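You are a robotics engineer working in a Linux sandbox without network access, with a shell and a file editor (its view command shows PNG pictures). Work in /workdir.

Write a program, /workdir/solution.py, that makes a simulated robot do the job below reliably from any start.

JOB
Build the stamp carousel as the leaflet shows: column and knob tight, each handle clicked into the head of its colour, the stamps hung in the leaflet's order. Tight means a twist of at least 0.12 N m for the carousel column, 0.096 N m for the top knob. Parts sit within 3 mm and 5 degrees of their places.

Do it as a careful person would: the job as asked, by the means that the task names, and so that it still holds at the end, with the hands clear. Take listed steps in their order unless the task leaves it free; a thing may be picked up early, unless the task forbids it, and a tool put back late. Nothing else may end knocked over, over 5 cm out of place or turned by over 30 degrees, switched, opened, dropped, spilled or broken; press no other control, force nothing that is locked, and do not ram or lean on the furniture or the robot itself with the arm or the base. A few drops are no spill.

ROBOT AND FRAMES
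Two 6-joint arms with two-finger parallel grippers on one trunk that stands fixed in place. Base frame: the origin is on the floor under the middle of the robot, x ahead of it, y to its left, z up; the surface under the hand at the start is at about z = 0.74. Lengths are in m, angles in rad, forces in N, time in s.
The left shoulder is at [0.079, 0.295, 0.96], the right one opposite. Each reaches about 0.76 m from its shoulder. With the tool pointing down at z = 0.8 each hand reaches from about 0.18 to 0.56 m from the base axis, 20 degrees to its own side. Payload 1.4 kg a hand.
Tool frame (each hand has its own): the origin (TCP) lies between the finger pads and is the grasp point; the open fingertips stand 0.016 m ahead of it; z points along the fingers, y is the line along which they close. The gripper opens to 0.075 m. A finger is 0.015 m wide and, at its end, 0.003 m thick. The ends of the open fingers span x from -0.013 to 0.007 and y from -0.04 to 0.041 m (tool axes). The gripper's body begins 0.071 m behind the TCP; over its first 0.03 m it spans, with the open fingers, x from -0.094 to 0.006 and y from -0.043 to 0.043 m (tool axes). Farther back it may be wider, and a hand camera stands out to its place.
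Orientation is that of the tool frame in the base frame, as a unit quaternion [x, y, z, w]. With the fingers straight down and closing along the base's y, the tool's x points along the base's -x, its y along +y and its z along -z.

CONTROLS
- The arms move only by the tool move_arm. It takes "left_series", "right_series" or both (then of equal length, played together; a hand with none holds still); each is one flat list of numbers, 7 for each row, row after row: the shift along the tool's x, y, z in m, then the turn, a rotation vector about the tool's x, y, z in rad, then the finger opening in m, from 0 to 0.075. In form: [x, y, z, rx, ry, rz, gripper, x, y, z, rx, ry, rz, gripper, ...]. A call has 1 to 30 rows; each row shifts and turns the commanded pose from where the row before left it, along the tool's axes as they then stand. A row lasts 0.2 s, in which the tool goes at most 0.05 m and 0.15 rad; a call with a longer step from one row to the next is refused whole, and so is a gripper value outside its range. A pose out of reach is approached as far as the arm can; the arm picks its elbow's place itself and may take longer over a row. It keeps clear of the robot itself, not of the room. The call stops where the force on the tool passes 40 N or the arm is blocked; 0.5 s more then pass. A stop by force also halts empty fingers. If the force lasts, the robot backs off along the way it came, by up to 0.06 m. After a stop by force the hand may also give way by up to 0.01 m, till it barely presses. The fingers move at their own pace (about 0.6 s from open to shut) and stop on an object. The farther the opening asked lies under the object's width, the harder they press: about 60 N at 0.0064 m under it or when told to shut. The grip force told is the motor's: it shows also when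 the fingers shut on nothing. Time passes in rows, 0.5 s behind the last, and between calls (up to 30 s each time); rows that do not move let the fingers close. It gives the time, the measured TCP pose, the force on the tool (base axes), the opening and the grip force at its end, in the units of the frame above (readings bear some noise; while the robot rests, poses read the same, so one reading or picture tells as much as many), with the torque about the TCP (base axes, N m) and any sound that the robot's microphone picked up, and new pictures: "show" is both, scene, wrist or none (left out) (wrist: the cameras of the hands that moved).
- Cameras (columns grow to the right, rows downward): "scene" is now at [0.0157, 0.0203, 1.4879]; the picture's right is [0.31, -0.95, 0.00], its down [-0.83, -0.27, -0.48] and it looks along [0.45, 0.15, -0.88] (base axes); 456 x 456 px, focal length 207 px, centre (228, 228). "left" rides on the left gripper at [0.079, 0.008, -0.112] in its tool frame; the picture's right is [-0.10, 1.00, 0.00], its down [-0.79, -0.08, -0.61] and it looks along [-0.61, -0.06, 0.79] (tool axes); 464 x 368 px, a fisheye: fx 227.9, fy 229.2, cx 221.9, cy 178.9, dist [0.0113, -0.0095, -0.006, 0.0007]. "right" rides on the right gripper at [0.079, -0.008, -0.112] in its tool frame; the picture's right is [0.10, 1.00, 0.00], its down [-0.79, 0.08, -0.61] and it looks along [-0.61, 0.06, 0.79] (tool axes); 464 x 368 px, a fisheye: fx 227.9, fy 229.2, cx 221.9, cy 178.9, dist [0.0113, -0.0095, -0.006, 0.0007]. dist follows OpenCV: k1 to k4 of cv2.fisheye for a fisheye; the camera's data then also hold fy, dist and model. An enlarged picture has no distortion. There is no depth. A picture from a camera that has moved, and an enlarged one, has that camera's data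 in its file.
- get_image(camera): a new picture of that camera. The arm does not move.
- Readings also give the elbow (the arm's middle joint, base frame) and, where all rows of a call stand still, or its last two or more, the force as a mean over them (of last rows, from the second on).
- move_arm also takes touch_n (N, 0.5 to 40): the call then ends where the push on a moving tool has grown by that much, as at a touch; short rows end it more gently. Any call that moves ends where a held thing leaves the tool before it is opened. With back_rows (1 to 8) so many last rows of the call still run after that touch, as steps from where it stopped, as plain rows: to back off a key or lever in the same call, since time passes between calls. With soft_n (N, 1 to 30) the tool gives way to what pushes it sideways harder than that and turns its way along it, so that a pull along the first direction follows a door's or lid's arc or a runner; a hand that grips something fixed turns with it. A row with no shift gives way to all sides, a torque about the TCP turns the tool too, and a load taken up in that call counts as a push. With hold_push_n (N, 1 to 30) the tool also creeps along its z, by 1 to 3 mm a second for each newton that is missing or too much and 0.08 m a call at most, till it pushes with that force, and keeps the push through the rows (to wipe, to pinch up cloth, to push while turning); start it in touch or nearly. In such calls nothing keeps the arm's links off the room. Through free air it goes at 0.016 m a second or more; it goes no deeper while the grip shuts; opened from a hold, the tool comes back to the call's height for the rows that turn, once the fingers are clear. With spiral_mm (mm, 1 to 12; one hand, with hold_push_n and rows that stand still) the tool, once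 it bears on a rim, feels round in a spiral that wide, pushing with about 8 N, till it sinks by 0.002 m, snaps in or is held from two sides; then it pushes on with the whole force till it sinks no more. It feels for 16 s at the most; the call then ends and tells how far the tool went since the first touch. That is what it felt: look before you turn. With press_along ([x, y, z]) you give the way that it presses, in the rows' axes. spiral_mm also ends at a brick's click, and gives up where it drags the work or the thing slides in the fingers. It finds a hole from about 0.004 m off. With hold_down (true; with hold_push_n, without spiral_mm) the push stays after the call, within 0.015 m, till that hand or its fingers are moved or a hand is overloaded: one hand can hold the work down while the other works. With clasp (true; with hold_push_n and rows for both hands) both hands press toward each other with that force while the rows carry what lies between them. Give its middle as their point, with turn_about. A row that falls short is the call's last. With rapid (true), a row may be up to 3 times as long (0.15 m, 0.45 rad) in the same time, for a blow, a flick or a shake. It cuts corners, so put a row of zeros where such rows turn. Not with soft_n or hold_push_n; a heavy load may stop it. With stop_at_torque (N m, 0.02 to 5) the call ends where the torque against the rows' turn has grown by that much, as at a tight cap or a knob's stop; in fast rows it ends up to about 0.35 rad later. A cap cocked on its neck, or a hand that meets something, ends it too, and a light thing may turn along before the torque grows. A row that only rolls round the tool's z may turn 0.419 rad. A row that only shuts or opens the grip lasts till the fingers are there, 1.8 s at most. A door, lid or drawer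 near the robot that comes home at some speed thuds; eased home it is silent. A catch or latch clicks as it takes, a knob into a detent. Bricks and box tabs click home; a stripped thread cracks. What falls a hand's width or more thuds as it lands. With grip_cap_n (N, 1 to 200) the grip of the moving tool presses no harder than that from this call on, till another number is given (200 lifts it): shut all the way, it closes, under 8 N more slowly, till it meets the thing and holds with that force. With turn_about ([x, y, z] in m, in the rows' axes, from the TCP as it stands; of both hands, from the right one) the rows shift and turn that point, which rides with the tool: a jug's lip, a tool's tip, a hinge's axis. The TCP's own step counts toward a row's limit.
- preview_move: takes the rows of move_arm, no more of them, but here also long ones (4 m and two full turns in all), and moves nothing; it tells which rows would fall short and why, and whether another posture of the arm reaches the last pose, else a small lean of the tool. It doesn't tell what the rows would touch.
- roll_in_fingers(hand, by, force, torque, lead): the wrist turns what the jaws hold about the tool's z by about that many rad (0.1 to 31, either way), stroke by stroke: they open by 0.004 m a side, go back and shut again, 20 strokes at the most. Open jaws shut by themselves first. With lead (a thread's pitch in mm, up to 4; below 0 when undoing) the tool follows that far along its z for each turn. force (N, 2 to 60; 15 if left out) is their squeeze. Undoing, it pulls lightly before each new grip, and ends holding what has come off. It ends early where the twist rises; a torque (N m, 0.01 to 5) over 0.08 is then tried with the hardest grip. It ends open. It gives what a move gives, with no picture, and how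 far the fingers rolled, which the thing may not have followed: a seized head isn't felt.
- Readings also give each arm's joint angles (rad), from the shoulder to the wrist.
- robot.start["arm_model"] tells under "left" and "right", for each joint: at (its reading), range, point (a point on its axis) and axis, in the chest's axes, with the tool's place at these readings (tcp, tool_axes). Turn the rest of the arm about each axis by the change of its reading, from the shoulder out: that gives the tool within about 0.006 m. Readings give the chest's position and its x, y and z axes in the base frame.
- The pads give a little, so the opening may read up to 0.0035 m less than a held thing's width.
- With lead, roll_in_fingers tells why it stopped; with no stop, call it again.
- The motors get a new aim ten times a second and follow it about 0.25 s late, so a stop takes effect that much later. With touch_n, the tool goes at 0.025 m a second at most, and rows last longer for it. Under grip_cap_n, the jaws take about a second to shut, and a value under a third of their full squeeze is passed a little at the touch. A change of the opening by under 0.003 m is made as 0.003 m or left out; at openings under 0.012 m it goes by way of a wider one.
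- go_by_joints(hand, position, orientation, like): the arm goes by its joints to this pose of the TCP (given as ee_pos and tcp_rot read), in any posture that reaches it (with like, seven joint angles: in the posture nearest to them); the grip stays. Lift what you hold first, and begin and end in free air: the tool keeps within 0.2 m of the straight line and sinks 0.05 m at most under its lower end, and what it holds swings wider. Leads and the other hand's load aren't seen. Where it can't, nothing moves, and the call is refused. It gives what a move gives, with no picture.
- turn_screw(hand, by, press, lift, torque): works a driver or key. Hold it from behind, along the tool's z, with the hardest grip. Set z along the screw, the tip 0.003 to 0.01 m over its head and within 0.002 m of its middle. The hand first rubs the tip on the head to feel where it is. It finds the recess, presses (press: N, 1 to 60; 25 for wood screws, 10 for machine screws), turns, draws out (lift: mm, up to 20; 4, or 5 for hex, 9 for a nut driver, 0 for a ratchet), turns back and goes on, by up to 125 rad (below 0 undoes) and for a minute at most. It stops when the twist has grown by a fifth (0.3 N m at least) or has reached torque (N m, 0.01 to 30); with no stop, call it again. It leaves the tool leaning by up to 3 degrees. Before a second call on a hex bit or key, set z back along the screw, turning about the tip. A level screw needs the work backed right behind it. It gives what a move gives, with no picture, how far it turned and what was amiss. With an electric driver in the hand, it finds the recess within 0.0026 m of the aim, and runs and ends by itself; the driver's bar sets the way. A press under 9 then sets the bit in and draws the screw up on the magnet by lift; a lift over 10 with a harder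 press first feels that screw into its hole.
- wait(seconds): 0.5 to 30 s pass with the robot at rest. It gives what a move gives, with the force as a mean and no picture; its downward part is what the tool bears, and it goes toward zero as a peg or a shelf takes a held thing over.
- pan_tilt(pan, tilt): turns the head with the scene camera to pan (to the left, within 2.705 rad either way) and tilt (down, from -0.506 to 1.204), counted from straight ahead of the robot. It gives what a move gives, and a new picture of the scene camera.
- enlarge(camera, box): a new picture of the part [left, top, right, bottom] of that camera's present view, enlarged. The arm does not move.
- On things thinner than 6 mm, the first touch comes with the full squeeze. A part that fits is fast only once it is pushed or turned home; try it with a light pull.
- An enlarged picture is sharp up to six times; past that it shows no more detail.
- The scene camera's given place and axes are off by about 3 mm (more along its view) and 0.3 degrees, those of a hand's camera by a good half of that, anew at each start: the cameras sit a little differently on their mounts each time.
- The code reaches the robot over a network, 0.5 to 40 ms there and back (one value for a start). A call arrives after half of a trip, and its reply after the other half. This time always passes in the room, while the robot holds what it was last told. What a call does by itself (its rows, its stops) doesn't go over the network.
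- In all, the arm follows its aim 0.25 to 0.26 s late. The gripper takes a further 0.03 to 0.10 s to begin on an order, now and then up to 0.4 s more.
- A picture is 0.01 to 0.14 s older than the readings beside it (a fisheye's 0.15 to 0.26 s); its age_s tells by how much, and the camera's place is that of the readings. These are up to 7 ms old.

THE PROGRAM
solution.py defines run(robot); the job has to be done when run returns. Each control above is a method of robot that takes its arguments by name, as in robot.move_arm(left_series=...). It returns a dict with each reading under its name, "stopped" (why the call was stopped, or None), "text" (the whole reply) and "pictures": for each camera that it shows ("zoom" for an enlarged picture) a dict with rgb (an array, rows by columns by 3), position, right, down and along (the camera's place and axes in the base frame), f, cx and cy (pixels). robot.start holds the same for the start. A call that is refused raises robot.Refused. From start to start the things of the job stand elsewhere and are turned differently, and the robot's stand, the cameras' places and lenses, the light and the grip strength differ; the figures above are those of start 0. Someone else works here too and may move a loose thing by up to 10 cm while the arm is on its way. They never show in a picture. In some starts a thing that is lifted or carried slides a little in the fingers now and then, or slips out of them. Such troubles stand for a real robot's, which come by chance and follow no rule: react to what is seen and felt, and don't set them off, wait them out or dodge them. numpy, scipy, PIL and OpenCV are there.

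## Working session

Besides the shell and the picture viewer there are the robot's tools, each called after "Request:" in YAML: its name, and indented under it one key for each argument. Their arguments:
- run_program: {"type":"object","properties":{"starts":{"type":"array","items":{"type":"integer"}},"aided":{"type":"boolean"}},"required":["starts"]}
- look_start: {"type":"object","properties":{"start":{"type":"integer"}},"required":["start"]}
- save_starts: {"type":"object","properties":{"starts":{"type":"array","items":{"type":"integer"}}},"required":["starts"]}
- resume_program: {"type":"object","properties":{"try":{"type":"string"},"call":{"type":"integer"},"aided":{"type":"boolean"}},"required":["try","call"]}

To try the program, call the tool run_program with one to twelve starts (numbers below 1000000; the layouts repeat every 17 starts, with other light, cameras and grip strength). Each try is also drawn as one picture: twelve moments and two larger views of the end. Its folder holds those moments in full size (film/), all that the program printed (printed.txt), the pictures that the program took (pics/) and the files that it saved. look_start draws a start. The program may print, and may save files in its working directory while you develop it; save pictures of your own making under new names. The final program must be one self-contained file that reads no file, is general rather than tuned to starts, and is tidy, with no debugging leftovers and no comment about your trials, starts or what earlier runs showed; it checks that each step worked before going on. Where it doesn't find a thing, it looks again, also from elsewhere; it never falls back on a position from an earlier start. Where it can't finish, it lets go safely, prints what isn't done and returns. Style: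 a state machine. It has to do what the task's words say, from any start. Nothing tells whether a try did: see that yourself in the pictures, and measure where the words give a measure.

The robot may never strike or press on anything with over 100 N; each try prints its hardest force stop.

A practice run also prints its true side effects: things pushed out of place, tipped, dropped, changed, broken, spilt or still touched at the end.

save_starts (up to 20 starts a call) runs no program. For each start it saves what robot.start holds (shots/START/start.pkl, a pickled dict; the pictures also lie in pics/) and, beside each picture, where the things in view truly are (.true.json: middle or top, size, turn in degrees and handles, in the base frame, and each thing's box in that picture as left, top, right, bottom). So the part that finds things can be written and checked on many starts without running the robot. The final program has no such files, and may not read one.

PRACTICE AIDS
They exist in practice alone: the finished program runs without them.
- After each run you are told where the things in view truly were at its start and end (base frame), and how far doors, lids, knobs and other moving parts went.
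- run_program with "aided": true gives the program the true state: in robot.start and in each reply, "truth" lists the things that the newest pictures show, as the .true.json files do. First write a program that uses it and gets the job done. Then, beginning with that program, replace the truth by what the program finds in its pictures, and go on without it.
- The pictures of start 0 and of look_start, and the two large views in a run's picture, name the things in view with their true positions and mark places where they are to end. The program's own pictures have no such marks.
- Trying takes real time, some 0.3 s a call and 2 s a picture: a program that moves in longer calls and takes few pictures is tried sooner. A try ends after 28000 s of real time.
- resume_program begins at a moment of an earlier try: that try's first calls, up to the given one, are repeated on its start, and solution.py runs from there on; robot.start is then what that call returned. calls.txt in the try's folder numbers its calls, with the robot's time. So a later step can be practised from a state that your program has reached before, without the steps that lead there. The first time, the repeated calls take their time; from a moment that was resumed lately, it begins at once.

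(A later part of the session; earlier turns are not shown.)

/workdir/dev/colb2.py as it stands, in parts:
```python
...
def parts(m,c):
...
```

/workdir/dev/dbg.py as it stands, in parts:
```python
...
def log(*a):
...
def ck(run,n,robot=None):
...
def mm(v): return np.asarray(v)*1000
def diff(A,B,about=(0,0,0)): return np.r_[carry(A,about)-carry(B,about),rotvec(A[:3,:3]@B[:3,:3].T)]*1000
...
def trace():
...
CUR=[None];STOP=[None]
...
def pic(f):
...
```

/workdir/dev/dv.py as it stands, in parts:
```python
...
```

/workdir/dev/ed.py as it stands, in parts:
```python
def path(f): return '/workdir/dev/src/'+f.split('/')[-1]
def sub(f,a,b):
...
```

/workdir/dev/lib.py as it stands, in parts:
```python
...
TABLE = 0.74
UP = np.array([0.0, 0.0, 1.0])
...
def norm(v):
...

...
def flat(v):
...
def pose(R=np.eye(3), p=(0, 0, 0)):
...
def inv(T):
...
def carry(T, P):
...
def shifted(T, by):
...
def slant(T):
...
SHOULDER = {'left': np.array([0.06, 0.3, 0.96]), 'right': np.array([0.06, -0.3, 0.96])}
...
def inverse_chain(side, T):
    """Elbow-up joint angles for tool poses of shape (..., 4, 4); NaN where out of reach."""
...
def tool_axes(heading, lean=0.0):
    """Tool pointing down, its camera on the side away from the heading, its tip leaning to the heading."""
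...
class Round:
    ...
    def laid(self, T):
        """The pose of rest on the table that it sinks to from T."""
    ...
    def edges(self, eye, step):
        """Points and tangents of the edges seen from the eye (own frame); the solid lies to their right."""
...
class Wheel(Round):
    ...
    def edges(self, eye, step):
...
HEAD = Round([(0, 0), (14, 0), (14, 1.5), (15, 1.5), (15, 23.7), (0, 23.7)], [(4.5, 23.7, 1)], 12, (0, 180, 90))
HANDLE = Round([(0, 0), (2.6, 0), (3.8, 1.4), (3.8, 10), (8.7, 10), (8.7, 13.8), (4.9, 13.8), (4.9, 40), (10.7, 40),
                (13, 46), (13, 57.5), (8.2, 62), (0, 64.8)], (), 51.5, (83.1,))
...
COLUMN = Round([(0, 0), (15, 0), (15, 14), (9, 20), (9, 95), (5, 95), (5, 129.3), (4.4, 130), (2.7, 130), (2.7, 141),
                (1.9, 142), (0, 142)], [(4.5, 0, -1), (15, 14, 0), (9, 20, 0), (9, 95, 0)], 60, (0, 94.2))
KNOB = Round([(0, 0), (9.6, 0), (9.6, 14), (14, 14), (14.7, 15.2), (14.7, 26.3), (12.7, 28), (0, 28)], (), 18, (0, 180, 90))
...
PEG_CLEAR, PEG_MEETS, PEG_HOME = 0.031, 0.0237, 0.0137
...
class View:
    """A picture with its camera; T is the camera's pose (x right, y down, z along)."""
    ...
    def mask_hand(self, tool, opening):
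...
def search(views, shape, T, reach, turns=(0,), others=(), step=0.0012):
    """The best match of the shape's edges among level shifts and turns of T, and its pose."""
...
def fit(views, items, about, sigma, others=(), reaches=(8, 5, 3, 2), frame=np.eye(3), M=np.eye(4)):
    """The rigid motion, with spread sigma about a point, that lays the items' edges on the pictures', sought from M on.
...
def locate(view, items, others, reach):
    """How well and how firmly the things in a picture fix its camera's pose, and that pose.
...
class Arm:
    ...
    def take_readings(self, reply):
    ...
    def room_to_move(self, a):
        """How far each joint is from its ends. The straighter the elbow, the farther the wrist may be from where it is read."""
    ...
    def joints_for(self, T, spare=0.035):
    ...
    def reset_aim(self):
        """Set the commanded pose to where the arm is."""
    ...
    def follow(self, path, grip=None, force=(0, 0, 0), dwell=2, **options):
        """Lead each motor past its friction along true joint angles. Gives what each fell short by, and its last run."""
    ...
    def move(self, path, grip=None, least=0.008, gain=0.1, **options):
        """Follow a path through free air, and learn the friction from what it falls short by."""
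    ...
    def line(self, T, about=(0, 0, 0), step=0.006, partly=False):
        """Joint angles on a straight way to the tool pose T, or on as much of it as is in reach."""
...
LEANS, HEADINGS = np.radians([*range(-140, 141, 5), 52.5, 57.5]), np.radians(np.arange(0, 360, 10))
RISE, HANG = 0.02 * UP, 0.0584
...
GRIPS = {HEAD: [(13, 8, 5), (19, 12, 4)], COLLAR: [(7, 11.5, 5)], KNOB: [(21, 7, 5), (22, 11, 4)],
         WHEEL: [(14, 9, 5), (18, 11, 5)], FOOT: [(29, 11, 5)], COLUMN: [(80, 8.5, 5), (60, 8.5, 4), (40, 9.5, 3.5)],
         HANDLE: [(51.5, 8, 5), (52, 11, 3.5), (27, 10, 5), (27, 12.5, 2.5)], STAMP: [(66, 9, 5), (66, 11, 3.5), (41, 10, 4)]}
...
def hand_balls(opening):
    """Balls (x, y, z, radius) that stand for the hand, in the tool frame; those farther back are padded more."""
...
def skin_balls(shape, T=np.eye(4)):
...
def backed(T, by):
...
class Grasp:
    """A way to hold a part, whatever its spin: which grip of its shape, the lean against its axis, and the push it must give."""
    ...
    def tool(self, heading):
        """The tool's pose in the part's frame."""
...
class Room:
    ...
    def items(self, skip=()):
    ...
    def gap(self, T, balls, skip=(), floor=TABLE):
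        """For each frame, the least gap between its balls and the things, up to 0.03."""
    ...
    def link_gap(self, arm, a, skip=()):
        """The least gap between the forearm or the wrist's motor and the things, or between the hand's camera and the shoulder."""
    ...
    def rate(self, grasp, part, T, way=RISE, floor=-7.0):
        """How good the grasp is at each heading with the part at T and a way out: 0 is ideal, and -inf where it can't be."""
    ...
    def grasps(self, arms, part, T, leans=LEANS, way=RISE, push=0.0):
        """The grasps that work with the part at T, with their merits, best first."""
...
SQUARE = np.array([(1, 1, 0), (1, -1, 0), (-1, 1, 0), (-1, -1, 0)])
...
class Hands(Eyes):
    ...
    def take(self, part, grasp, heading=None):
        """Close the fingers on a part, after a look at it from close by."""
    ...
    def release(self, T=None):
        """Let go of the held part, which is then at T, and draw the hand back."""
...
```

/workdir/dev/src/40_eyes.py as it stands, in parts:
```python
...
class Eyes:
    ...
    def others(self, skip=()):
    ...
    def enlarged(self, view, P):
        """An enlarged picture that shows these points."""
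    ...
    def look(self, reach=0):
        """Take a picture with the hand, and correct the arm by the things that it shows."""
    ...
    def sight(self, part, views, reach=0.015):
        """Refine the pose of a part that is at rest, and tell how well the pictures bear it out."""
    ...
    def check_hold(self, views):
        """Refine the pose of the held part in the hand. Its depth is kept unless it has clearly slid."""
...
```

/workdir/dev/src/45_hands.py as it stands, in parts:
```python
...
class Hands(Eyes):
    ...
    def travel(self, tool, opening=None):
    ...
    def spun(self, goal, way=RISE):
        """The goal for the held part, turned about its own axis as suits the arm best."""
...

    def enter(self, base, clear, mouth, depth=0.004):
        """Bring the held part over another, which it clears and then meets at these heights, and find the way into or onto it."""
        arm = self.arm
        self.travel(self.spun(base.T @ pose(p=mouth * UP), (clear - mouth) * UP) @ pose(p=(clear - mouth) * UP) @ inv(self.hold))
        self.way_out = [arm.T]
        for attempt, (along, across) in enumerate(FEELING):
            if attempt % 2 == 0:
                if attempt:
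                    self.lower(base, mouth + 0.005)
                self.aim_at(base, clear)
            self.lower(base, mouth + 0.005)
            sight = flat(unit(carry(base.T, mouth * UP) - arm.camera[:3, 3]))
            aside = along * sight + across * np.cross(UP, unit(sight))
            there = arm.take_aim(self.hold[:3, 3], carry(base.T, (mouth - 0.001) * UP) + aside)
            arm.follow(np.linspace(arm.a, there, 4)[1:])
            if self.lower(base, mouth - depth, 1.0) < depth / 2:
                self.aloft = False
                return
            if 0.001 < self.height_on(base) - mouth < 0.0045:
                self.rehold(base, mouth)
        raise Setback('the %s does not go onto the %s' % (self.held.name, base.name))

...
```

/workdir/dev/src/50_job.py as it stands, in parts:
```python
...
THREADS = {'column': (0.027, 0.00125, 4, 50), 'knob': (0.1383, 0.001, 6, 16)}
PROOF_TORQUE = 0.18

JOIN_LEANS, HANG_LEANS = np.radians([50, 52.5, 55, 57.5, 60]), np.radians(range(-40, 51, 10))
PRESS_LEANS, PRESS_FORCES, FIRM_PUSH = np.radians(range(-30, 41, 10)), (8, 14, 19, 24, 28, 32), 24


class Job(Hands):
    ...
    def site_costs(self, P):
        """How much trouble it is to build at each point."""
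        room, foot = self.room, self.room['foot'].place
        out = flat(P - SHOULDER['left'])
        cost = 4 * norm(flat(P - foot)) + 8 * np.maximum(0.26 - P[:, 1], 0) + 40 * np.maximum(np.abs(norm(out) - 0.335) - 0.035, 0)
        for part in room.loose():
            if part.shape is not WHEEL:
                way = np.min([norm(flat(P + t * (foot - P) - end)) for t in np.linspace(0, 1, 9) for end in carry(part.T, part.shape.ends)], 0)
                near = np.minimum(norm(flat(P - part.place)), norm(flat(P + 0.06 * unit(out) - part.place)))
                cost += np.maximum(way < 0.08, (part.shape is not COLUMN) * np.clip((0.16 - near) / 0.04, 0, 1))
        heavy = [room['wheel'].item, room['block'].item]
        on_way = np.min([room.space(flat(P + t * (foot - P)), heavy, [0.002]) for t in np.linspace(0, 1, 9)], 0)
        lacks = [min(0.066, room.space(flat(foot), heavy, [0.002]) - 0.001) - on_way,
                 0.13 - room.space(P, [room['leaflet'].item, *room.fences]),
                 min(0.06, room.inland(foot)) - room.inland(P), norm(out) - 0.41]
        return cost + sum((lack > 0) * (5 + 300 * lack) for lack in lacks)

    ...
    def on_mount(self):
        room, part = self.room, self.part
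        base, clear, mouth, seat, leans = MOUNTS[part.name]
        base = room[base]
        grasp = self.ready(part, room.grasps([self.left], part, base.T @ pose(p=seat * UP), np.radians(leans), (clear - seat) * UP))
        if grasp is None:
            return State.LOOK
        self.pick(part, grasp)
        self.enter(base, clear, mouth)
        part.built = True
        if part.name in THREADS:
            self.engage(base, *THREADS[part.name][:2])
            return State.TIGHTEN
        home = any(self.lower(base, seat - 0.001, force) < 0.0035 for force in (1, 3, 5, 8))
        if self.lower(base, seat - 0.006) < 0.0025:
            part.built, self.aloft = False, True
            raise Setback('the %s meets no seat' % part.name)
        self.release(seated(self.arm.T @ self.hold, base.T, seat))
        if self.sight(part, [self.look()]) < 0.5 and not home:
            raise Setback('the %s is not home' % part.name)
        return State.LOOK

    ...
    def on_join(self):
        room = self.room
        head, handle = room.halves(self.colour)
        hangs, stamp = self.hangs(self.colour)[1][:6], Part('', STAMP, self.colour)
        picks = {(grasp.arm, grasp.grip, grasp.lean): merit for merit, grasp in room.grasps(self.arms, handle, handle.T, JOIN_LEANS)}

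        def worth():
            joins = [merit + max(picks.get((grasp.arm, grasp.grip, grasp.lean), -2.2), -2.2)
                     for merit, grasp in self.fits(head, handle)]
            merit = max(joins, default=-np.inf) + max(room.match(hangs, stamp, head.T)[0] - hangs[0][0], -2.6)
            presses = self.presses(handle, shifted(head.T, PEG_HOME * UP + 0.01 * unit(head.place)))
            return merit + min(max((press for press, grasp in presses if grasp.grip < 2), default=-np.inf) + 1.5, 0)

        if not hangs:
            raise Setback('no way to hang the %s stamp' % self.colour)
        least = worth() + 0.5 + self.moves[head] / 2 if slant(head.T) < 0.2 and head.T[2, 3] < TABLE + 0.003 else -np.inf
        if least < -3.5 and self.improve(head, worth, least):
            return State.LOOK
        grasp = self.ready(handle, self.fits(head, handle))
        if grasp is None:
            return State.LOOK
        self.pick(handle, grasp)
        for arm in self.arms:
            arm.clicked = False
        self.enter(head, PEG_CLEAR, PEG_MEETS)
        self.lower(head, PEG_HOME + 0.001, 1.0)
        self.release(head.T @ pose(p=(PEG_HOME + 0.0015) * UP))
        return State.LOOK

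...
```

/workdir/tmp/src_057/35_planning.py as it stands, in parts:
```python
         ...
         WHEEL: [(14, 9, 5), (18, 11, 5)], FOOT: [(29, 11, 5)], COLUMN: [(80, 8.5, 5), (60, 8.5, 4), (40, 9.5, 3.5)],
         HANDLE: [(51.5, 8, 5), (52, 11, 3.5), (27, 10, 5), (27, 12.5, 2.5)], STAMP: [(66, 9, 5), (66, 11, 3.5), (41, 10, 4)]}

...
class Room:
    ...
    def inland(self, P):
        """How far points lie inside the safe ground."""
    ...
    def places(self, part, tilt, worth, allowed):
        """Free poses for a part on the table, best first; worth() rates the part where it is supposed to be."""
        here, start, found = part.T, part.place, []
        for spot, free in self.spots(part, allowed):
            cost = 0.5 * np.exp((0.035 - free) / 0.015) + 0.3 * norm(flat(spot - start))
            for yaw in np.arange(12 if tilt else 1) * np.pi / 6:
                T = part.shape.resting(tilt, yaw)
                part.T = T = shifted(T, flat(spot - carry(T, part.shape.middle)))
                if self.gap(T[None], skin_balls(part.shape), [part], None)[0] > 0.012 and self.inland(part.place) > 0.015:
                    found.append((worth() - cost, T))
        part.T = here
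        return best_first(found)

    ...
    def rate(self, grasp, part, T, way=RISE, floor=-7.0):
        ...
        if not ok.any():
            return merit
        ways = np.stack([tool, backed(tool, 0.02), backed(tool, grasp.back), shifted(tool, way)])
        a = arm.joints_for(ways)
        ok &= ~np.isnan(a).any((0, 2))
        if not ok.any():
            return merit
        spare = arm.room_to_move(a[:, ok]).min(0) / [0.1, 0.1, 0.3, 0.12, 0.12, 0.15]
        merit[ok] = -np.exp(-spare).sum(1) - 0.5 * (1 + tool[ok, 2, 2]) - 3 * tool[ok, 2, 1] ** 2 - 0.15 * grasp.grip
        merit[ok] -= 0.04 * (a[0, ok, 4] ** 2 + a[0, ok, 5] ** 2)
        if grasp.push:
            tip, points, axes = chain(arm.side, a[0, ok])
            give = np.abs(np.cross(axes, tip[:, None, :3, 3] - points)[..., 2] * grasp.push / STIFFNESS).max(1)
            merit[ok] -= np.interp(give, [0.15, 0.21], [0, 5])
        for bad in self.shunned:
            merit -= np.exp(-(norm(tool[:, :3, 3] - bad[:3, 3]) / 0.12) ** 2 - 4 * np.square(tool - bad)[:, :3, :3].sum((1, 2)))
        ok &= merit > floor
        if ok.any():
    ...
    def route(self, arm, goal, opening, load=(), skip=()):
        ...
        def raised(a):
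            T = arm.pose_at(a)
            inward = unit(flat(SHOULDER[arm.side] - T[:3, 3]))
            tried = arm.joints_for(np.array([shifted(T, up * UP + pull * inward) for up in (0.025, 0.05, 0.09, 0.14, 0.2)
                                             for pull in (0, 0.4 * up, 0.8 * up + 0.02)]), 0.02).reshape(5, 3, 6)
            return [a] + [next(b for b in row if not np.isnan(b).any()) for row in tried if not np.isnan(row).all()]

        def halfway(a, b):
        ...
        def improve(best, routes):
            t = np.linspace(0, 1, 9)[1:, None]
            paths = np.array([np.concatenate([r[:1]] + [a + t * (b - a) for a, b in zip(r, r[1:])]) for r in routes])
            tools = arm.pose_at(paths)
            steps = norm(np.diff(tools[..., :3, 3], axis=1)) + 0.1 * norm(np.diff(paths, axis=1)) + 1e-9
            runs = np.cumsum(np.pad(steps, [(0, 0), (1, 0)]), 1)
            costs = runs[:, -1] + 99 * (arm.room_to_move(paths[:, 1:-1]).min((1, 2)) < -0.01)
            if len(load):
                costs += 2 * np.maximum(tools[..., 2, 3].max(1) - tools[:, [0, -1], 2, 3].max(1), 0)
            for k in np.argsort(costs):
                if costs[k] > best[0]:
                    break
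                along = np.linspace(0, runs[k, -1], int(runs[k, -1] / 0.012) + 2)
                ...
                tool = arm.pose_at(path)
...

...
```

Request:
resume_program:
  try: "058_start61"
  call: 761
  aided: true

```text
start 61: the program ran to its end; ended at 1467 s after 10 calls; force stops 0; side effects: none; picture: runs/060_start61/film.png
truly, at the start (base frame, m): carousel foot middle [0.461, 0.191, 0.757], turned 31.0 degrees; stamp wheel middle [0.455, 0.457, 0.752], turned -107.0 degrees; brass collar middle [0.283, 0.335, 0.745], turned -109.0 degrees; stamp head middle [0.336, -0.186, 0.752], turned -170.0 degrees; stamp head middle [0.409, -0.164, 0.752], turned -114.0 degrees; stamp head middle [0.515, 0.081, 0.752], turned -104.0 degrees; stamp head middle [0.381, -0.106, 0.752], turned 29.0 degrees; stamp head middle [0.412, -0.002, 0.752], turned 80.0 degrees; stamp head middle [0.408, 0.055, 0.752], turned 89.0 degrees; carousel column middle [0.467, 0.313, 0.751], turned -41.0 degrees; top knob middle [0.333, 0.299, 0.754], turned -168.0 degrees; stamp handle middle [0.256, 0.162, 0.748], turned -142.0 degrees; stamp handle middle [0.636, -0.215, 0.752], turned -164.0 degrees; stamp handle middle [0.695, -0.094, 0.752], turned -89.0 degrees; stamp handle middle [0.335, 0.16, 0.752], turned 126.0 degrees; stamp handle middle [0.339, -0.009, 0.752], turned -103.0 degrees
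truly, at the end (base frame, m): carousel foot middle [0.436, 0.286, 0.757], turned 31.0 degrees; stamp wheel middle [0.436, 0.286, 0.87], turned -132.0 degrees; brass collar middle [0.436, 0.286, 0.887], turned -71.0 degrees; stamp head middle [0.491, 0.274, 0.817], turned -111.0 degrees; stamp head middle [0.515, 0.081, 0.752], turned -104.0 degrees; stamp head middle [0.381, -0.106, 0.752], turned 29.0 degrees; stamp head middle [0.412, -0.002, 0.752], turned 80.0 degrees; stamp head middle [0.408, 0.055, 0.752], turned 89.0 degrees; carousel column middle [0.436, 0.286, 0.833], turned -50.0 degrees; top knob middle [0.436, 0.286, 0.907], turned -25.0 degrees; stamp handle middle [0.493, 0.274, 0.851], turned 150.0 degrees; stamp handle middle [0.474, 0.33, 0.851], turned -141.0 degrees; stamp handle middle [0.766, -0.12, 0.752], turned -79.0 degrees; stamp handle middle [0.335, 0.16, 0.752], turned 126.0 degrees; stamp handle middle [0.339, -0.009, 0.752], turned -103.0 degrees; stamp handle middle [0.322, -0.102, 0.752], turned 133.0 degrees
start [1464.4, 0.0151, 0.1, [0.6831, -0.1, 0.7782], [-7.3, -2.3, 0.0]]
pic [None, None, None, None, None]
soft [1466.0, 0.0, 7.9, [0.6854, -0.1, 0.7804], [-0.1, 0.2, -0.2]]
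pic [None, None, None, None, None]
hard [1467.0, 0.0, 7.7, [0.6855, -0.1, 0.7804], [0.3, 0.8, -0.6]]
pic [None, None, None, None, None]
scene [None, None, None, None, None]
```

```bash
cd /workdir/runs; ls 060_start61/pics; python3 /workdir/mont.py 3 1 $(ls 060_start61/pics/*.png | tail -8 | head -6)
```

```text
820_right.json
820_right.png
821_zoom.json
821_zoom.png
822_zoom.json
822_zoom.png
824_right.json
824_right.png
825_zoom.json
825_zoom.png
827_right.json
827_right.png
828_zoom.json
828_zoom.png
829_scene.json
829_scene.png
```

View /workdir/tmp/m.png

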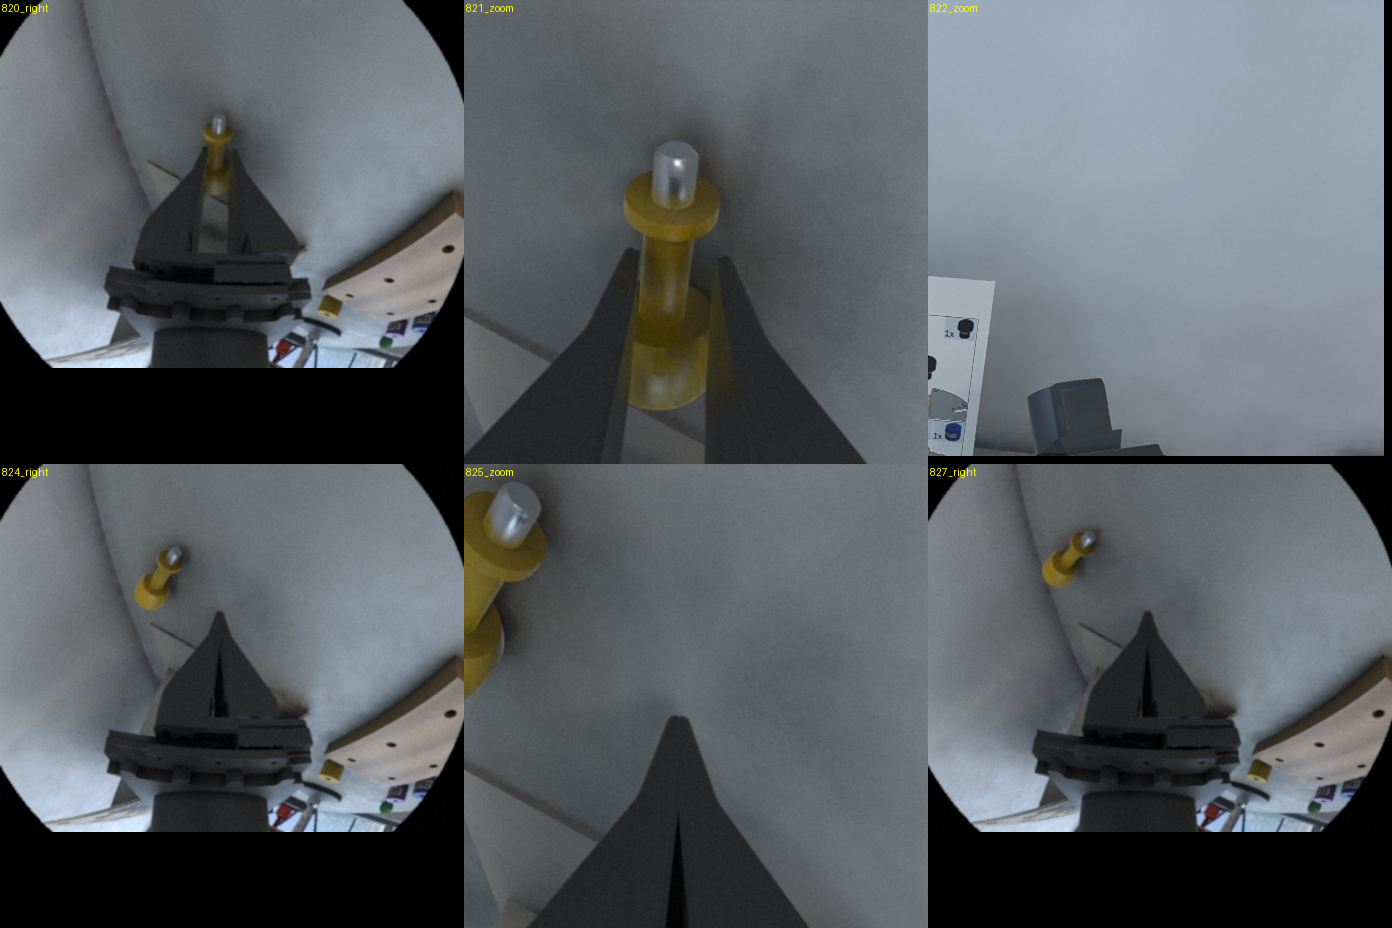

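```bash
cd /workdir/dev; cat > t23.py <<'EOF'
from dbg import *
np.set_printoptions(precision=1,suppress=True,linewidth=200)
J=ck('058_start61',764);arm=J.arms[1];J0=ck('058_start61',754);h=J0.room['yellow handle']
g=Grasp(J0.arms[1],HANDLE,3,np.radians(100));k=J0.room.rate(g,h,h.T).argmax();G=g.tool(HEADINGS[k]);tool=h.T@G
print('tool axes',tool[:3,:3].T.round(2).tolist(),'mount',mm(arm.cal.x[6:12]))
D='/workdir/runs/060_start61/pics/'
v=View(pic(D+'820_right.png'),tool@arm.cal.mount);z=View(pic(D+'821_zoom.png'));z.T=v.T@inv(v.told)@z.told
for w in (v,z): w.mask_hand(tool,.015)
about=carry(h.T,.027*UP)
for views in ([v],[v,z]):
    M,s,H=fit(views,[h.item],about,[.004,.004,.004,.003,.003,.03],[],(10,8,5,3,2,2))
    print(s,'stem in tool',mm(carry(inv(tool)@M,about)),'world shift',mm(carry(M,about)-about),'sd',mm(np.sqrt(np.diag(np.linalg.inv(H+np.diag(1/np.square([.004,.004,.004,.003,.003,.03])))))))
sup,info,T=locate(v,J0.room.items([J0.room['leaflet'],J0.room['column']]),[],0)
print(sup,diff(T,v.T),'stem in tool',mm(carry(inv(T@inv(arm.cal.mount)),about)))
for gi in range(4):
    print(gi,[(round(np.degrees(x.lean)),round(m,2)) for m,x in J0.room.grasps(J0.arms,h,h.T) if x.grip==gi][:5])
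print('true handle middle 695,-94; est',mm(carry(h.T,HANDLE.middle)),'block',mm(J0.room['block'].T[:3,3]),[ (p.name,mm(p.place)) for p in J0.room.parts.values() if p.shape is HEAD])
EOF
python3 t23.py
```

```text
tool axes [[0.09, -0.96, -0.27], [-0.87, 0.06, -0.5], [0.49, 0.28, -0.83]] mount [1.7 1.8 0.9 0.6 2.5 0.7]
0.625 stem in tool [-1.6 -1.7 13.2] world shift [1.7 0.7 0.4] sd [ 1.   2.1  1.9  3.   3.  21.5]
0.5384615384615384 stem in tool [-1.5 -1.7 13.7] world shift [ 2.   0.7 -0. ] sd [0.3 0.8 0.6 2.9 3.  5.4]
0.5181818181818182 [-1.  -0.2 -0.9 -2.6  0.2  2.1] stem in tool [-1.5 -1.7 12.2]
0 [(135, np.float64(-5.43)), (130, np.float64(-6.19)), (125, np.float64(-6.99))]
1 [(130, np.float64(-2.34)), (125, np.float64(-2.47)), (135, np.float64(-2.68)), (-85, np.float64(-4.13)), (-90, np.float64(-4.44))]
2 [(130, np.float64(-3.85)), (125, np.float64(-3.99)), (120, np.float64(-4.14)), (-85, np.float64(-5.16)), (-80, np.float64(-5.19))]
3 [(125, np.float64(-2.06)), (100, np.float64(-2.14)), (120, np.float64(-2.15)), (105, np.float64(-2.18)), (130, np.float64(-2.19))]
true handle middle 695,-94; est [684.7 -91.8 751.3] block [492.8 -57.1 740. ] [('yellow head', array([508. ,  81.6, 752. ])), ('green head', array([ 374.8, -104.1,  752. ])), ('blue head', array([405.8,  -0.5, 752. ])), ('purple head', array([402.3,  55.9, 752. ]))]
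```

```bash
cd /workdir/dev; cat > t24.py <<'EOF'
from dbg import *
import sys,collections
sys.argv=['x','056','057','058']
import gst
print(sorted(collections.Counter((r[2],r[4],'fail' if 'close well' in r[11] or 'held off' in r[11] else '') for r in gst.rows).items()))
lib.GRIPS[HANDLE]+=[(52,13.5,3),(52,15,2.5),(27,11,2.5)]
for r in gst.rows:
    if r[2]=='handle' and r[4]>=2:
        J=ck(r[0],r[1]);name=[l for l in open('/workdir/runs/%s/log.txt'%r[0]) if '[%d] take'%r[1] in l][0].split()[2]+' handle';h=J.room[name]
        G=J.room.grasps(J.arms,h,h.T)
        print(r[0],r[1],r[4],r[5],r[6],'tilt %.0f'%np.degrees(slant(h.T)),[next(((round(np.degrees(x.lean)),round(float(m+.15*gi),1)) for m,x in G if x.grip==gi),None) for gi in range(7)])
EOF
python3 t24.py
```

```text
[(('collar', 0, ''), 38), (('column', 0, ''), 36), (('column', 1, ''), 35), (('column', 1, 'fail'), 1), (('column', 2, ''), 10), (('column', 2, 'fail'), 7), (('foot', 0, ''), 34), (('handle', 0, ''), 440), (('handle', 0, 'fail'), 2), (('handle', 1, ''), 47), (('handle', 3, ''), 10), (('handle', 3, 'fail'), 1), (('head', 0, ''), 27), (('head', 1, ''), 2), (('knob', 0, ''), 59), (('stamp', 0, ''), 65), (('wheel', 0, ''), 19), (('wheel', 1, ''), 13)]
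056_start50 541 3 -75.0 -1.96 tilt 83 [None, (-80, -3.3), (-80, -4.3), (-75, -1.5), (-80, -1.5), (-80, -1.4), (-75, -2.0)]
056_start54 985 3 125.0 -1.71 tilt 83 [(125, -6.6), (125, -2.0), (125, -3.3), (125, -1.3), (125, -1.3), (125, -1.4), (125, -1.7)]
056_start56 903 3 125.0 -1.75 tilt 83 [(130, -5.8), (125, -1.9), (125, -3.4), (125, -1.3), (125, -1.3), (125, -1.4), (125, -1.8)]
057_start27 744 3 100.0 -2.26 tilt 83 [None, (-85, -4.2), (-85, -5.0), (105, -1.8), (-90, -2.2), (115, -1.6), (-85, -2.4)]
057_start33 576 3 -75.0 -1.99 tilt 83 [None, (-80, -3.3), (-80, -4.4), (-75, -1.5), (-80, -1.6), (-80, -1.5), (-80, -2.0)]
057_start37 845 3 125.0 -1.76 tilt 83 [(125, -6.8), (125, -2.1), (125, -3.4), (125, -1.3), (125, -1.4), (125, -1.5), (125, -1.8)]
058_start57 898 3 115.0 -2.55 tilt 83 [None, (130, -5.9), (135, -5.7), (120, -2.1), (120, -2.7), (125, -1.9), (130, -2.9)]
058_start58 980 3 -70.0 -2.38 tilt 83 [None, (80, -3.5), (80, -4.7), (-65, -1.9), (80, -1.7), (85, -1.7), (85, -2.5)]
058_start61 754 3 100.0 -2.14 tilt 83 [(135, -5.4), (130, -2.2), (130, -3.5), (125, -1.6), (130, -1.5), (115, -1.6), (130, -2.0)]
058_start67 607 3 -75.0 -1.97 tilt 83 [None, (-80, -3.3), (-80, -4.4), (-75, -1.5), (-80, -1.5), (-80, -1.5), (-80, -1.9)]
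058_start71 887 3 125.0 -1.73 tilt 83 [(125, -6.7), (125, -2.0), (125, -3.3), (125, -1.3), (125, -1.3), (125, -1.4), (125, -1.7)]
```

```bash
cat > /workdir/solution.py <<'EOF'
import sys
sys.path.insert(0,'/workdir/dev')
from dbg import *
def run(robot):
    trace();J=ck('058_start61',754,robot);CUR[0]=J;arm=J.arms[1];J.arm=arm
    arm.take_readings(robot.start);arm.grip=.015;arm.reset_aim()
    arm.follow(arm.line(backed(arm.T,.045)))
    h=J.room['yellow handle']
    for spec,lean in [((52,11,3.5),130),((52,13.5,3),130),((52,15.5,3),130),((52,17,3),130),((52,18.5,3),130),((52,20,3),130)]:
        lib.GRIPS[HANDLE][3]=spec
        g=Grasp(arm,HANDLE,3,np.radians(lean))
        try:
            J.take(h,g);T=arm.T
            print(spec,'open %.1f'%mm(arm.opening))
            arm.move(arm.line(shifted(T,RISE),step=.005))
            v=J.look();J.others();s=J.check_hold([v,J.enlarged(v,h.place+.03*SQUARE)])
            print('   lifted open %.1f'%mm(arm.opening),'support %.2f'%s,mm(carry(J.hold,.052*UP)))
            arm.follow(arm.line(shifted(T,-.001*UP),step=.004));J.release(HANDLE.laid(arm.T@J.hold));J.sight(h,[J.look()]);print('   at',mm(h.place))
        except Setback as e:
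            print(spec,e);break
EOF
```

```text
(no output)
```

Request:
resume_program:
  try: "058_start61"
  call: 761

```text
start 61: the program ran to its end; ended at 1472 s after 5 calls; force stops 0; side effects: none; picture: runs/061_start61/film.png
truly, at the start (base frame, m): carousel foot middle [0.461, 0.191, 0.757], turned 31.0 degrees; stamp wheel middle [0.455, 0.457, 0.752], turned -107.0 degrees; brass collar middle [0.283, 0.335, 0.745], turned -109.0 degrees; stamp head middle [0.336, -0.186, 0.752], turned -170.0 degrees; stamp head middle [0.409, -0.164, 0.752], turned -114.0 degrees; stamp head middle [0.515, 0.081, 0.752], turned -104.0 degrees; stamp head middle [0.381, -0.106, 0.752], turned 29.0 degrees; stamp head middle [0.412, -0.002, 0.752], turned 80.0 degrees; stamp head middle [0.408, 0.055, 0.752], turned 89.0 degrees; carousel column middle [0.467, 0.313, 0.751], turned -41.0 degrees; top knob middle [0.333, 0.299, 0.754], turned -168.0 degrees; stamp handle middle [0.256, 0.162, 0.748], turned -142.0 degrees; stamp handle middle [0.636, -0.215, 0.752], turned -164.0 degrees; stamp handle middle [0.695, -0.094, 0.752], turned -89.0 degrees; stamp handle middle [0.335, 0.16, 0.752], turned 126.0 degrees; stamp handle middle [0.339, -0.009, 0.752], turned -103.0 degrees
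truly, at the end (base frame, m): carousel foot middle [0.436, 0.286, 0.757], turned 31.0 degrees; stamp wheel middle [0.436, 0.286, 0.87], turned -132.0 degrees; brass collar middle [0.436, 0.286, 0.887], turned -71.0 degrees; stamp head middle [0.515, 0.081, 0.752], turned -104.0 degrees; stamp head middle [0.381, -0.106, 0.752], turned 29.0 degrees; stamp head middle [0.412, -0.002, 0.752], turned 80.0 degrees; stamp head middle [0.408, 0.055, 0.752], turned 89.0 degrees; carousel column middle [0.436, 0.286, 0.833], turned -50.0 degrees; top knob middle [0.436, 0.286, 0.907], turned -25.0 degrees; stamp handle middle [0.493, 0.274, 0.851], turned 150.0 degrees; stamp handle middle [0.474, 0.33, 0.851], turned -141.0 degrees; stamp handle middle [0.681, -0.095, 0.752], turned -168.0 degrees; stamp handle middle [0.335, 0.16, 0.752], turned 126.0 degrees; stamp handle middle [0.339, -0.009, 0.752], turned -103.0 degrees; stamp handle middle [0.322, -0.102, 0.752], turned 133.0 degrees; handle block middle [0.5, -0.06, 0.748], turned -90.0 degrees
(52, 11, 3.5) the yellow handle lies otherwise than was thought
```

```bash
cd /workdir/runs; cat 061_start61/log.txt; cat 061_start61/moves.txt; python3 /workdir/mont.py 2 1 061_start61/v/*.jpg
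```

```text
  [756] take yellow handle right grip 3 lean 130 merit -2.64 at [684.6 -72.8 753.6]
  [759] locate(0) 0.79 [-3.7 -0.2  3.1  0.1 -2.4  2.1]
  [759] sight yellow handle 0.90 [-14.3  -0.8   0.  157. ]
  [759] took: opening 33.0 (width 26.0)
756 r 1467.8 rows 8 a [0.34, 1.06, 1.08, 0.42, 0.1, 1.21] short [-0.8  2.1 -6.  10.8  2.  -1.7] pull [ 2.1 -2.4 -8.5  8.7  4.9  1. ] 
757 r 1470.4 rows 7 a [0.15, 1.23, 0.83, 0.58, 0.74, 1.32] short [  3.8   3.2 -16.8   3.5   3.1  -1.2] pull [  5.8  -1.6 -18.9   2.5   8.9   1.4] 
```

View /workdir/tmp/m.png

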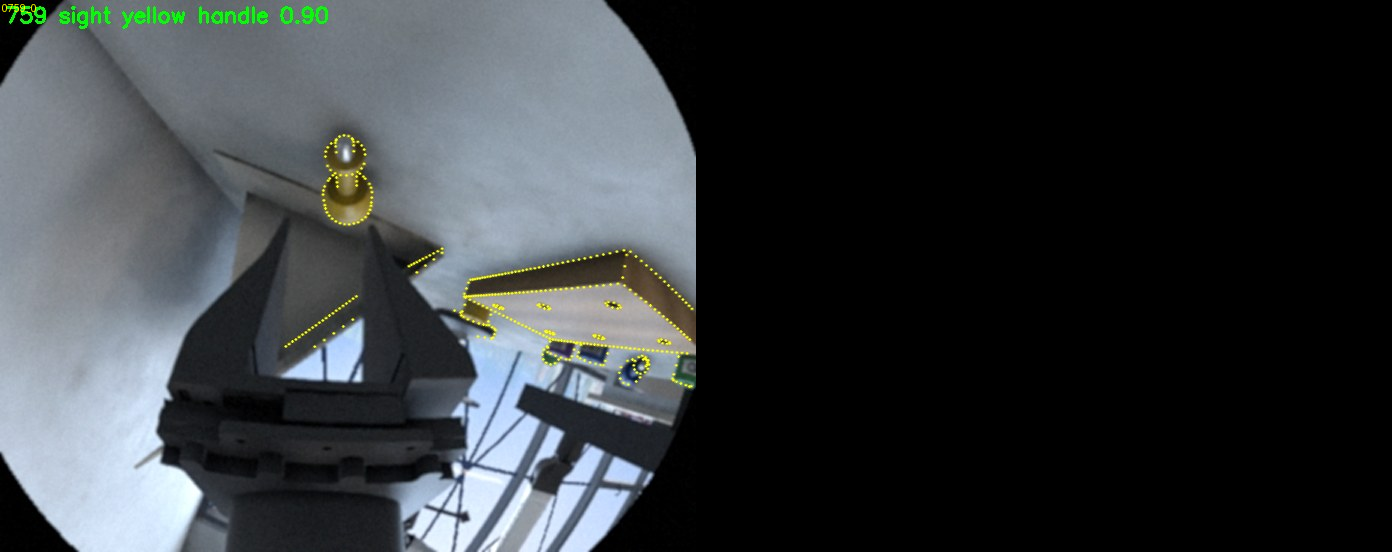

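```bash
cat > /workdir/solution.py <<'EOF'
import sys
sys.path.insert(0,'/workdir/dev')
from dbg import *
def run(robot):
    trace();J=ck('058_start61',754,robot);CUR[0]=J;arm=J.arms[1];J.arm=arm
    arm.take_readings(robot.start);arm.grip=.015;arm.reset_aim()
    arm.follow(arm.line(backed(arm.T,.045)))
    h=J.room['yellow handle'];J.sight(h,[J.look()])
    for spec in [(52,13.5,3),(52,15.5,3),(52,17,3),(52,18.5,3),(52,20,3),(52,21.5,3)]:
        lib.GRIPS[HANDLE][3]=spec
        g=Grasp(arm,HANDLE,3,np.radians(115));m=J.room.rate(g,h,h.T);yz=np.abs((h.T@g.tool(HEADINGS))[:,2,1])
        k=(m-30*np.abs(yz-.5)).argmax()
        try:
            J.take(h,g,k);T=arm.T
            print(spec,'roll %.2f merit %.1f'%(yz[k],m[k]),'open %.1f'%mm(arm.opening))
            arm.move(arm.line(shifted(T,RISE),step=.005))
            v=J.look();J.others();s=J.check_hold([v,J.enlarged(v,h.place+.03*SQUARE)])
            print('   lifted open %.1f'%mm(arm.opening),'support %.2f'%s,mm(carry(J.hold,.052*UP)))
            arm.follow(arm.line(shifted(T,-.001*UP),step=.004));J.release(HANDLE.laid(arm.T@J.hold));J.sight(h,[J.look()]);print('   at',mm(h.place))
        except Setback as e:
            print(spec,e)
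            if 'otherwise' not in str(e): break
EOF
```

```text
(no output)
```

Request:
resume_program:
  try: "058_start61"
  call: 761

```text
start 61: the program ran to its end; ended at 1555 s after 61 calls; force stops 0; side effects: none; picture: runs/062_start61/film.png
truly, at the start (base frame, m): carousel foot middle [0.461, 0.191, 0.757], turned 31.0 degrees; stamp wheel middle [0.455, 0.457, 0.752], turned -107.0 degrees; brass collar middle [0.283, 0.335, 0.745], turned -109.0 degrees; stamp head middle [0.336, -0.186, 0.752], turned -170.0 degrees; stamp head middle [0.409, -0.164, 0.752], turned -114.0 degrees; stamp head middle [0.515, 0.081, 0.752], turned -104.0 degrees; stamp head middle [0.381, -0.106, 0.752], turned 29.0 degrees; stamp head middle [0.412, -0.002, 0.752], turned 80.0 degrees; stamp head middle [0.408, 0.055, 0.752], turned 89.0 degrees; carousel column middle [0.467, 0.313, 0.751], turned -41.0 degrees; top knob middle [0.333, 0.299, 0.754], turned -168.0 degrees; stamp handle middle [0.256, 0.162, 0.748], turned -142.0 degrees; stamp handle middle [0.636, -0.215, 0.752], turned -164.0 degrees; stamp handle middle [0.695, -0.094, 0.752], turned -89.0 degrees; stamp handle middle [0.335, 0.16, 0.752], turned 126.0 degrees; stamp handle middle [0.339, -0.009, 0.752], turned -103.0 degrees
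truly, at the end (base frame, m): carousel foot middle [0.436, 0.286, 0.757], turned 31.0 degrees; stamp wheel middle [0.436, 0.286, 0.87], turned -132.0 degrees; brass collar middle [0.436, 0.286, 0.887], turned -71.0 degrees; stamp head middle [0.515, 0.081, 0.752], turned -104.0 degrees; stamp head middle [0.381, -0.106, 0.752], turned 29.0 degrees; stamp head middle [0.412, -0.002, 0.752], turned 80.0 degrees; stamp head middle [0.408, 0.055, 0.752], turned 89.0 degrees; carousel column middle [0.436, 0.286, 0.833], turned -50.0 degrees; top knob middle [0.436, 0.286, 0.907], turned -25.0 degrees; stamp handle middle [0.493, 0.274, 0.851], turned 150.0 degrees; stamp handle middle [0.474, 0.33, 0.851], turned -141.0 degrees; stamp handle middle [0.787, -0.108, 0.752], turned -45.0 degrees; stamp handle middle [0.335, 0.16, 0.752], turned 126.0 degrees; stamp handle middle [0.339, -0.009, 0.752], turned -103.0 degrees; stamp handle middle [0.322, -0.102, 0.752], turned 133.0 degrees; handle block middle [0.5, -0.06, 0.748], turned -90.0 degrees
(52, 13.5, 3) roll 0.50 merit -2.7 open 25.2
   lifted open 25.2 support 0.83 [-0.4  0.5 14.6]
   at [668.1 -74.7 753.6]
(52, 15.5, 3) roll 0.50 merit -2.0 open 24.9
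   lifted open 24.9 support 0.64 [-0.8  0.2 15. ]
   at [668.6 -72.3 753.6]
(52, 17, 3) roll 0.50 merit -1.8 open 24.4
   lifted open 24.4 support 0.81 [-0.6  0.6 17. ]
   at [670.5 -71.4 753.6]
(52, 18.5, 3) the fingers did not close well on the yellow handle
```

```bash
cd /workdir/dev; cat > t25.py <<'EOF'
from dbg import *
import glob,re
np.set_printoptions(precision=3,suppress=True,linewidth=200)
for d in sorted(glob.glob('/workdir/runs/05[678]_start*')):
    m=re.search(r"== \[(\d+)\] MOUNT \['knob'\]",open(d+'/log.txt').read())
    if not m: continue
    J=ck(d.split('/')[-1],int(m[1]));A=J.left;c=J.room['column'];g=Grasp(A,KNOB,0,0.)
    out=flat(c.T[:3,3]-SHOULDER['left']);b=np.arctan2(out[1],out[0])
    def room(h,hs):
        a=inverse_chain('left',inv(A.cal.base)@pose(p=c.T[:3,3]+h*UP)@g.tool(hs));return np.nanmax(A.room_to_move(a).min(-1))
    print(d[-11:],'r %.3f'%norm(out),'off4 %.3f'%A.cal.x[15],'twist %.3f'%room(.1383,np.array([b])),'straight175 %.3f'%room(.175,np.array([b])),'best175 %.3f'%room(.175,HEADINGS),'side175 %.3f'%room(.175,np.array([b+1.5])))
EOF
python3 t25.py | sort -k7 | head -14
```

```text
058_start38 r 0.366 off4 -0.092 twist 0.087 straight175 -0.075 best175 0.078 side175 0.035
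057_start28 r 0.373 off4 -0.044 twist 0.151 straight175 -0.007 best175 0.135 side175 0.098
056_start62 r 0.369 off4 -0.044 twist 0.156 straight175 -0.001 best175 0.137 side175 0.102
056_start54 r 0.393 off4 0.007 twist 0.163 straight175 -0.002 best175 0.156 side175 0.116
057_start37 r 0.389 off4 0.002 twist 0.163 straight175 -0.003 best175 0.159 side175 0.120
057_start31 r 0.363 off4 -0.027 twist 0.189 straight175 0.034 best175 0.158 side175 0.125
056_start59 r 0.365 off4 -0.028 twist 0.199 straight175 0.045 best175 0.163 side175 0.134
058_start65 r 0.363 off4 -0.028 twist 0.200 straight175 0.047 best175 0.164 side175 0.135
058_start61 r 0.370 off4 0.058 twist 0.229 straight175 0.076 best175 0.184 side175 0.155
057_start33 r 0.370 off4 0.052 twist 0.234 straight175 0.082 best175 0.188 side175 0.161
057_start27 r 0.376 off4 0.059 twist 0.234 straight175 0.082 best175 0.195 side175 0.166
058_start57 r 0.342 off4 -0.027 twist 0.242 straight175 0.093 best175 0.185 side175 0.159
058_start67 r 0.365 off4 0.049 twist 0.246 straight175 0.095 best175 0.197 side175 0.169
056_start49 r 0.360 off4 0.016 twist 0.250 straight175 0.100 best175 0.196 side175 0.174
```

```bash
cd /workdir/dev; python3 - <<'EOF'
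from ed import *
sub('35_planning.py',"HANDLE: [(51.5, 8, 5), (52, 11, 3.5), (27, 10, 5), (27, 12.5, 2.5)]","HANDLE: [(51.5, 8, 5), (52, 11, 3.5), (52, 13, 3), (27, 10, 4)]")
sub('35_planning.py',"- 3 * tool[ok, 2, 1] ** 2 - 0.15 * grasp.grip\n","- 3 * tool[ok, 2, 1] ** 2 - 0.15 * grasp.grip ** 2\n")
sub('35_planning.py',"""            return [a] + [next(b for b in row if not np.isnan(b).any()) for row in tried if not np.isnan(row).all()]
""","""            found = [a] + [next(b for b in row if not np.isnan(b).any()) for row in tried if not np.isnan(row).all()]
            if len(load) and self.inland(T[:3, 3]) < 0.08:
                inside = np.clip(T[:2, 3], self.ground[0] + 0.1, self.ground[1] - 0.1)
                found += list(arm.joints_for(np.array([pose(T[:3, :3], (*inside, T[2, 3] + up)) for up in (0.02, 0.045)]), 0.02))
            return [b for b in found if not np.isnan(b).any()]
""")
sub('35_planning.py',"""                costs += 2 * np.maximum(tools[..., 2, 3].max(1) - tools[:, [0, -1], 2, 3].max(1), 0)
""","""                heights, edge = tools[..., 2, 3] - TABLE, np.exp(-np.maximum(self.inland(tools[:, 1:, :3, 3]), -0.05) / 0.05)
                costs += 2 * (heights.max(1) - heights[:, [0, -1]].max(1)) + 30 * (steps * edge * heights[:, 1:]).sum(1)
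""")
sub('35_planning.py',"""                if len(load):
                    cost += 5 * np.maximum(0.02 - self.inland(tool[:, :3, 3]), 0).sum() * along[1] / 0.03
""","")
sub('35_planning.py',"""stay clear of everything.\"\"\"""","""stay clear of everything.

        A load is carried low and away from the table's edges.\"\"\"""")
sub('35_planning.py',"""            cost = 0.5 * np.exp((0.035 - free) / 0.015) + 0.3 * norm(flat(spot - start))
""","""            cost = 0.5 * np.exp((0.035 - free) / 0.015) + 0.3 * norm(flat(spot - start))
            cost += 1.5 * np.exp(-self.inland(spot) / 0.05) * (part.shape is COLUMN)
""")
sub('50_job.py',"""        lacks = [min(0.066""","""        over = pose(tool_axes(np.arctan2(out[:, 1], out[:, 0])), P + (TABLE + KNOB_GRIP) * UP)
        spare = np.nan_to_num(self.left.room_to_move(self.left.joints_for(over, -1.0)).min(1), nan=-1.0)
        lacks = [min(0.066""")
sub('50_job.py',"room.inland(P), norm(out) - 0.41]","room.inland(P), 0.1 * (0.12 - spare)]")
sub('50_job.py',"PROOF_TORQUE = 0.18\n","PROOF_TORQUE = 0.18\n\n# How high over the table the hand must be able to turn, to screw the knob on.\nKNOB_GRIP = 0.188\n")
sub('45_hands.py',"def enter(self, base, clear, mouth, depth=0.004):","def enter(self, base, clear, mouth, seat, depth=0.004):")
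sub('45_hands.py',"""Bring the held part over another, which it clears and then meets at these heights, and find the way into or onto it.""","""Bring the held part over another, which it clears, meets and sits on at these heights, and find the way in.""")
sub('45_hands.py',"self.travel(self.spun(base.T @ pose(p=mouth * UP), (clear - mouth) * UP) @ pose(p=(clear - mouth) * UP) @ inv(self.hold))","self.travel(self.spun(base.T @ pose(p=seat * UP), (clear - seat) * UP) @ pose(p=(clear - seat) * UP) @ inv(self.hold))")
sub('50_job.py',"self.enter(base, clear, mouth)","self.enter(base, clear, mouth, seat)")
sub('50_job.py',"self.enter(head, PEG_CLEAR, PEG_MEETS)","self.enter(head, PEG_CLEAR, PEG_MEETS, PEG_HOME)")
EOF
python3 build.py; python3 chk.py; python3 t22.py
```

```text
attrs never set set()
longest line 146 lines 2249
058_start52 ground [ 313. -359.  725.  372.] start [382. 170. 756. 320. 297. 746.]
  row 2 cog [359. 219. 783.] lowest 31.0 slant 94.0 
  row 4 cog [359. 219. 802.] lowest 50.0 slant 94.0 
  row 6 cog [359. 217. 822.] lowest 70.0 slant 94.0 
  row 8 cog [365. 207. 823.] lowest 69.0 slant 93.0 
  row 10 cog [372. 194. 823.] lowest 68.0 slant 89.0 <<<
  row 12 cog [379. 180. 825.] lowest 64.0 slant 84.0 
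  row 14 cog [386. 166. 826.] lowest 59.0 slant 78.0 
  row 16 cog [393. 153. 826.] lowest 54.0 slant 71.0 
  row 18 cog [399. 141. 827.] lowest 49.0 slant 64.0 
  row 20 cog [390. 131. 828.] lowest 45.0 slant 56.0 
  row 22 cog [377. 121. 830.] lowest 42.0 slant 47.0 
  row 24 cog [364. 111. 833.] lowest 40.0 slant 37.0 
  row 26 cog [353. 101. 836.] lowest 40.0 slant 27.0 
  row 28 cog [345.  93. 838.] lowest 41.0 slant 17.0 
  row 30 cog [338.  87. 839.] lowest 43.0 slant 8.0 
  row 32 cog [334.  82. 840.] lowest 45.0 slant 1.0 
  row 34 cog [333.  81. 826.] lowest 31.0 slant 0.0 
  row 36 cog [333.  81. 815.] lowest 20.0 slant 0.0 
058_start70 ground [ 322. -309.  705.  409.] start [375. 161. 756. 447.  40. 746.]
  row 2 cog [403. 114. 783.] lowest 31.0 slant 94.0 
  row 4 cog [403. 114. 802.] lowest 50.0 slant 94.0 <<<
  row 6 cog [402. 115. 822.] lowest 69.0 slant 93.0 <<<
  row 8 cog [398. 120. 822.] lowest 67.0 slant 90.0 
  row 10 cog [396. 125. 823.] lowest 62.0 slant 84.0 
  row 12 cog [394. 130. 824.] lowest 58.0 slant 77.0 
  row 14 cog [394. 134. 827.] lowest 54.0 slant 70.0 
  row 16 cog [395. 138. 831.] lowest 52.0 slant 62.0 
  row 18 cog [396. 142. 837.] lowest 52.0 slant 54.0 
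  row 20 cog [402. 149. 834.] lowest 45.0 slant 46.0 
  row 22 cog [409. 157. 834.] lowest 40.0 slant 36.0 
  row 24 cog [416. 166. 837.] lowest 41.0 slant 25.0 
  row 26 cog [423. 174. 845.] lowest 48.0 slant 14.0 
  row 28 cog [427. 180. 856.] lowest 60.0 slant 3.0 
  row 30 cog [414. 182. 845.] lowest 50.0 slant 0.0 
  row 32 cog [396. 182. 828.] lowest 33.0 slant 0.0 
  row 34 cog [385. 181. 818.] lowest 23.0 slant 0.0 
```

```bash
cd /workdir/dev; cat > t26.py <<'EOF'
from dbg import *
np.set_printoptions(precision=2,suppress=True,linewidth=200)
J=ck('058_start52',126);room=J.room;col=room['column'];arm=J.arms[0]
g=Grasp(arm,COLUMN,1,np.radians(-55));h=room.rate(g,col,col.T).argmax();hold=inv(g.tool(HEADINGS[h]))
T=shifted(col.T,RISE)@inv(hold);print(T)
balls=np.vstack([hand_balls(.017),skin_balls(COLUMN,hold)])
for dx in (0,.03,.055):
  for up in (0.02,.045):
    U=shifted(T,[dx,0,up]);a=arm.joints_for(U,.02);print(dx,up,a,room.gap(U[None],balls,[col],TABLE+.01)*1000,room.link_gap(arm,a[None],[col])*1000)
EOF
python3 t26.py
```

```text
[[-0.34  0.9   0.28  0.35]
 [ 0.7   0.44 -0.57  0.23]
 [-0.63  0.   -0.77  0.78]
 [ 0.    0.    0.    1.  ]]
0 0.02 [-0.02  0.19  2.49  0.11 -0.6  -0.98] [30.] [30.]
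0 0.045 [-0.02  0.11  2.45  0.23 -0.6  -0.98] [30.] [30.]
0.03 0.02 [-0.02  0.29  2.37  0.14 -0.6  -0.98] [30.] [30.]
0.03 0.045 [-0.02  0.21  2.33  0.25 -0.6  -0.98] [30.] [30.]
0.055 0.02 [-0.01  0.36  2.26  0.18 -0.6  -0.99] [30.] [30.]
0.055 0.045 [-0.01  0.29  2.22  0.28 -0.6  -0.99] [30.] [30.]
```

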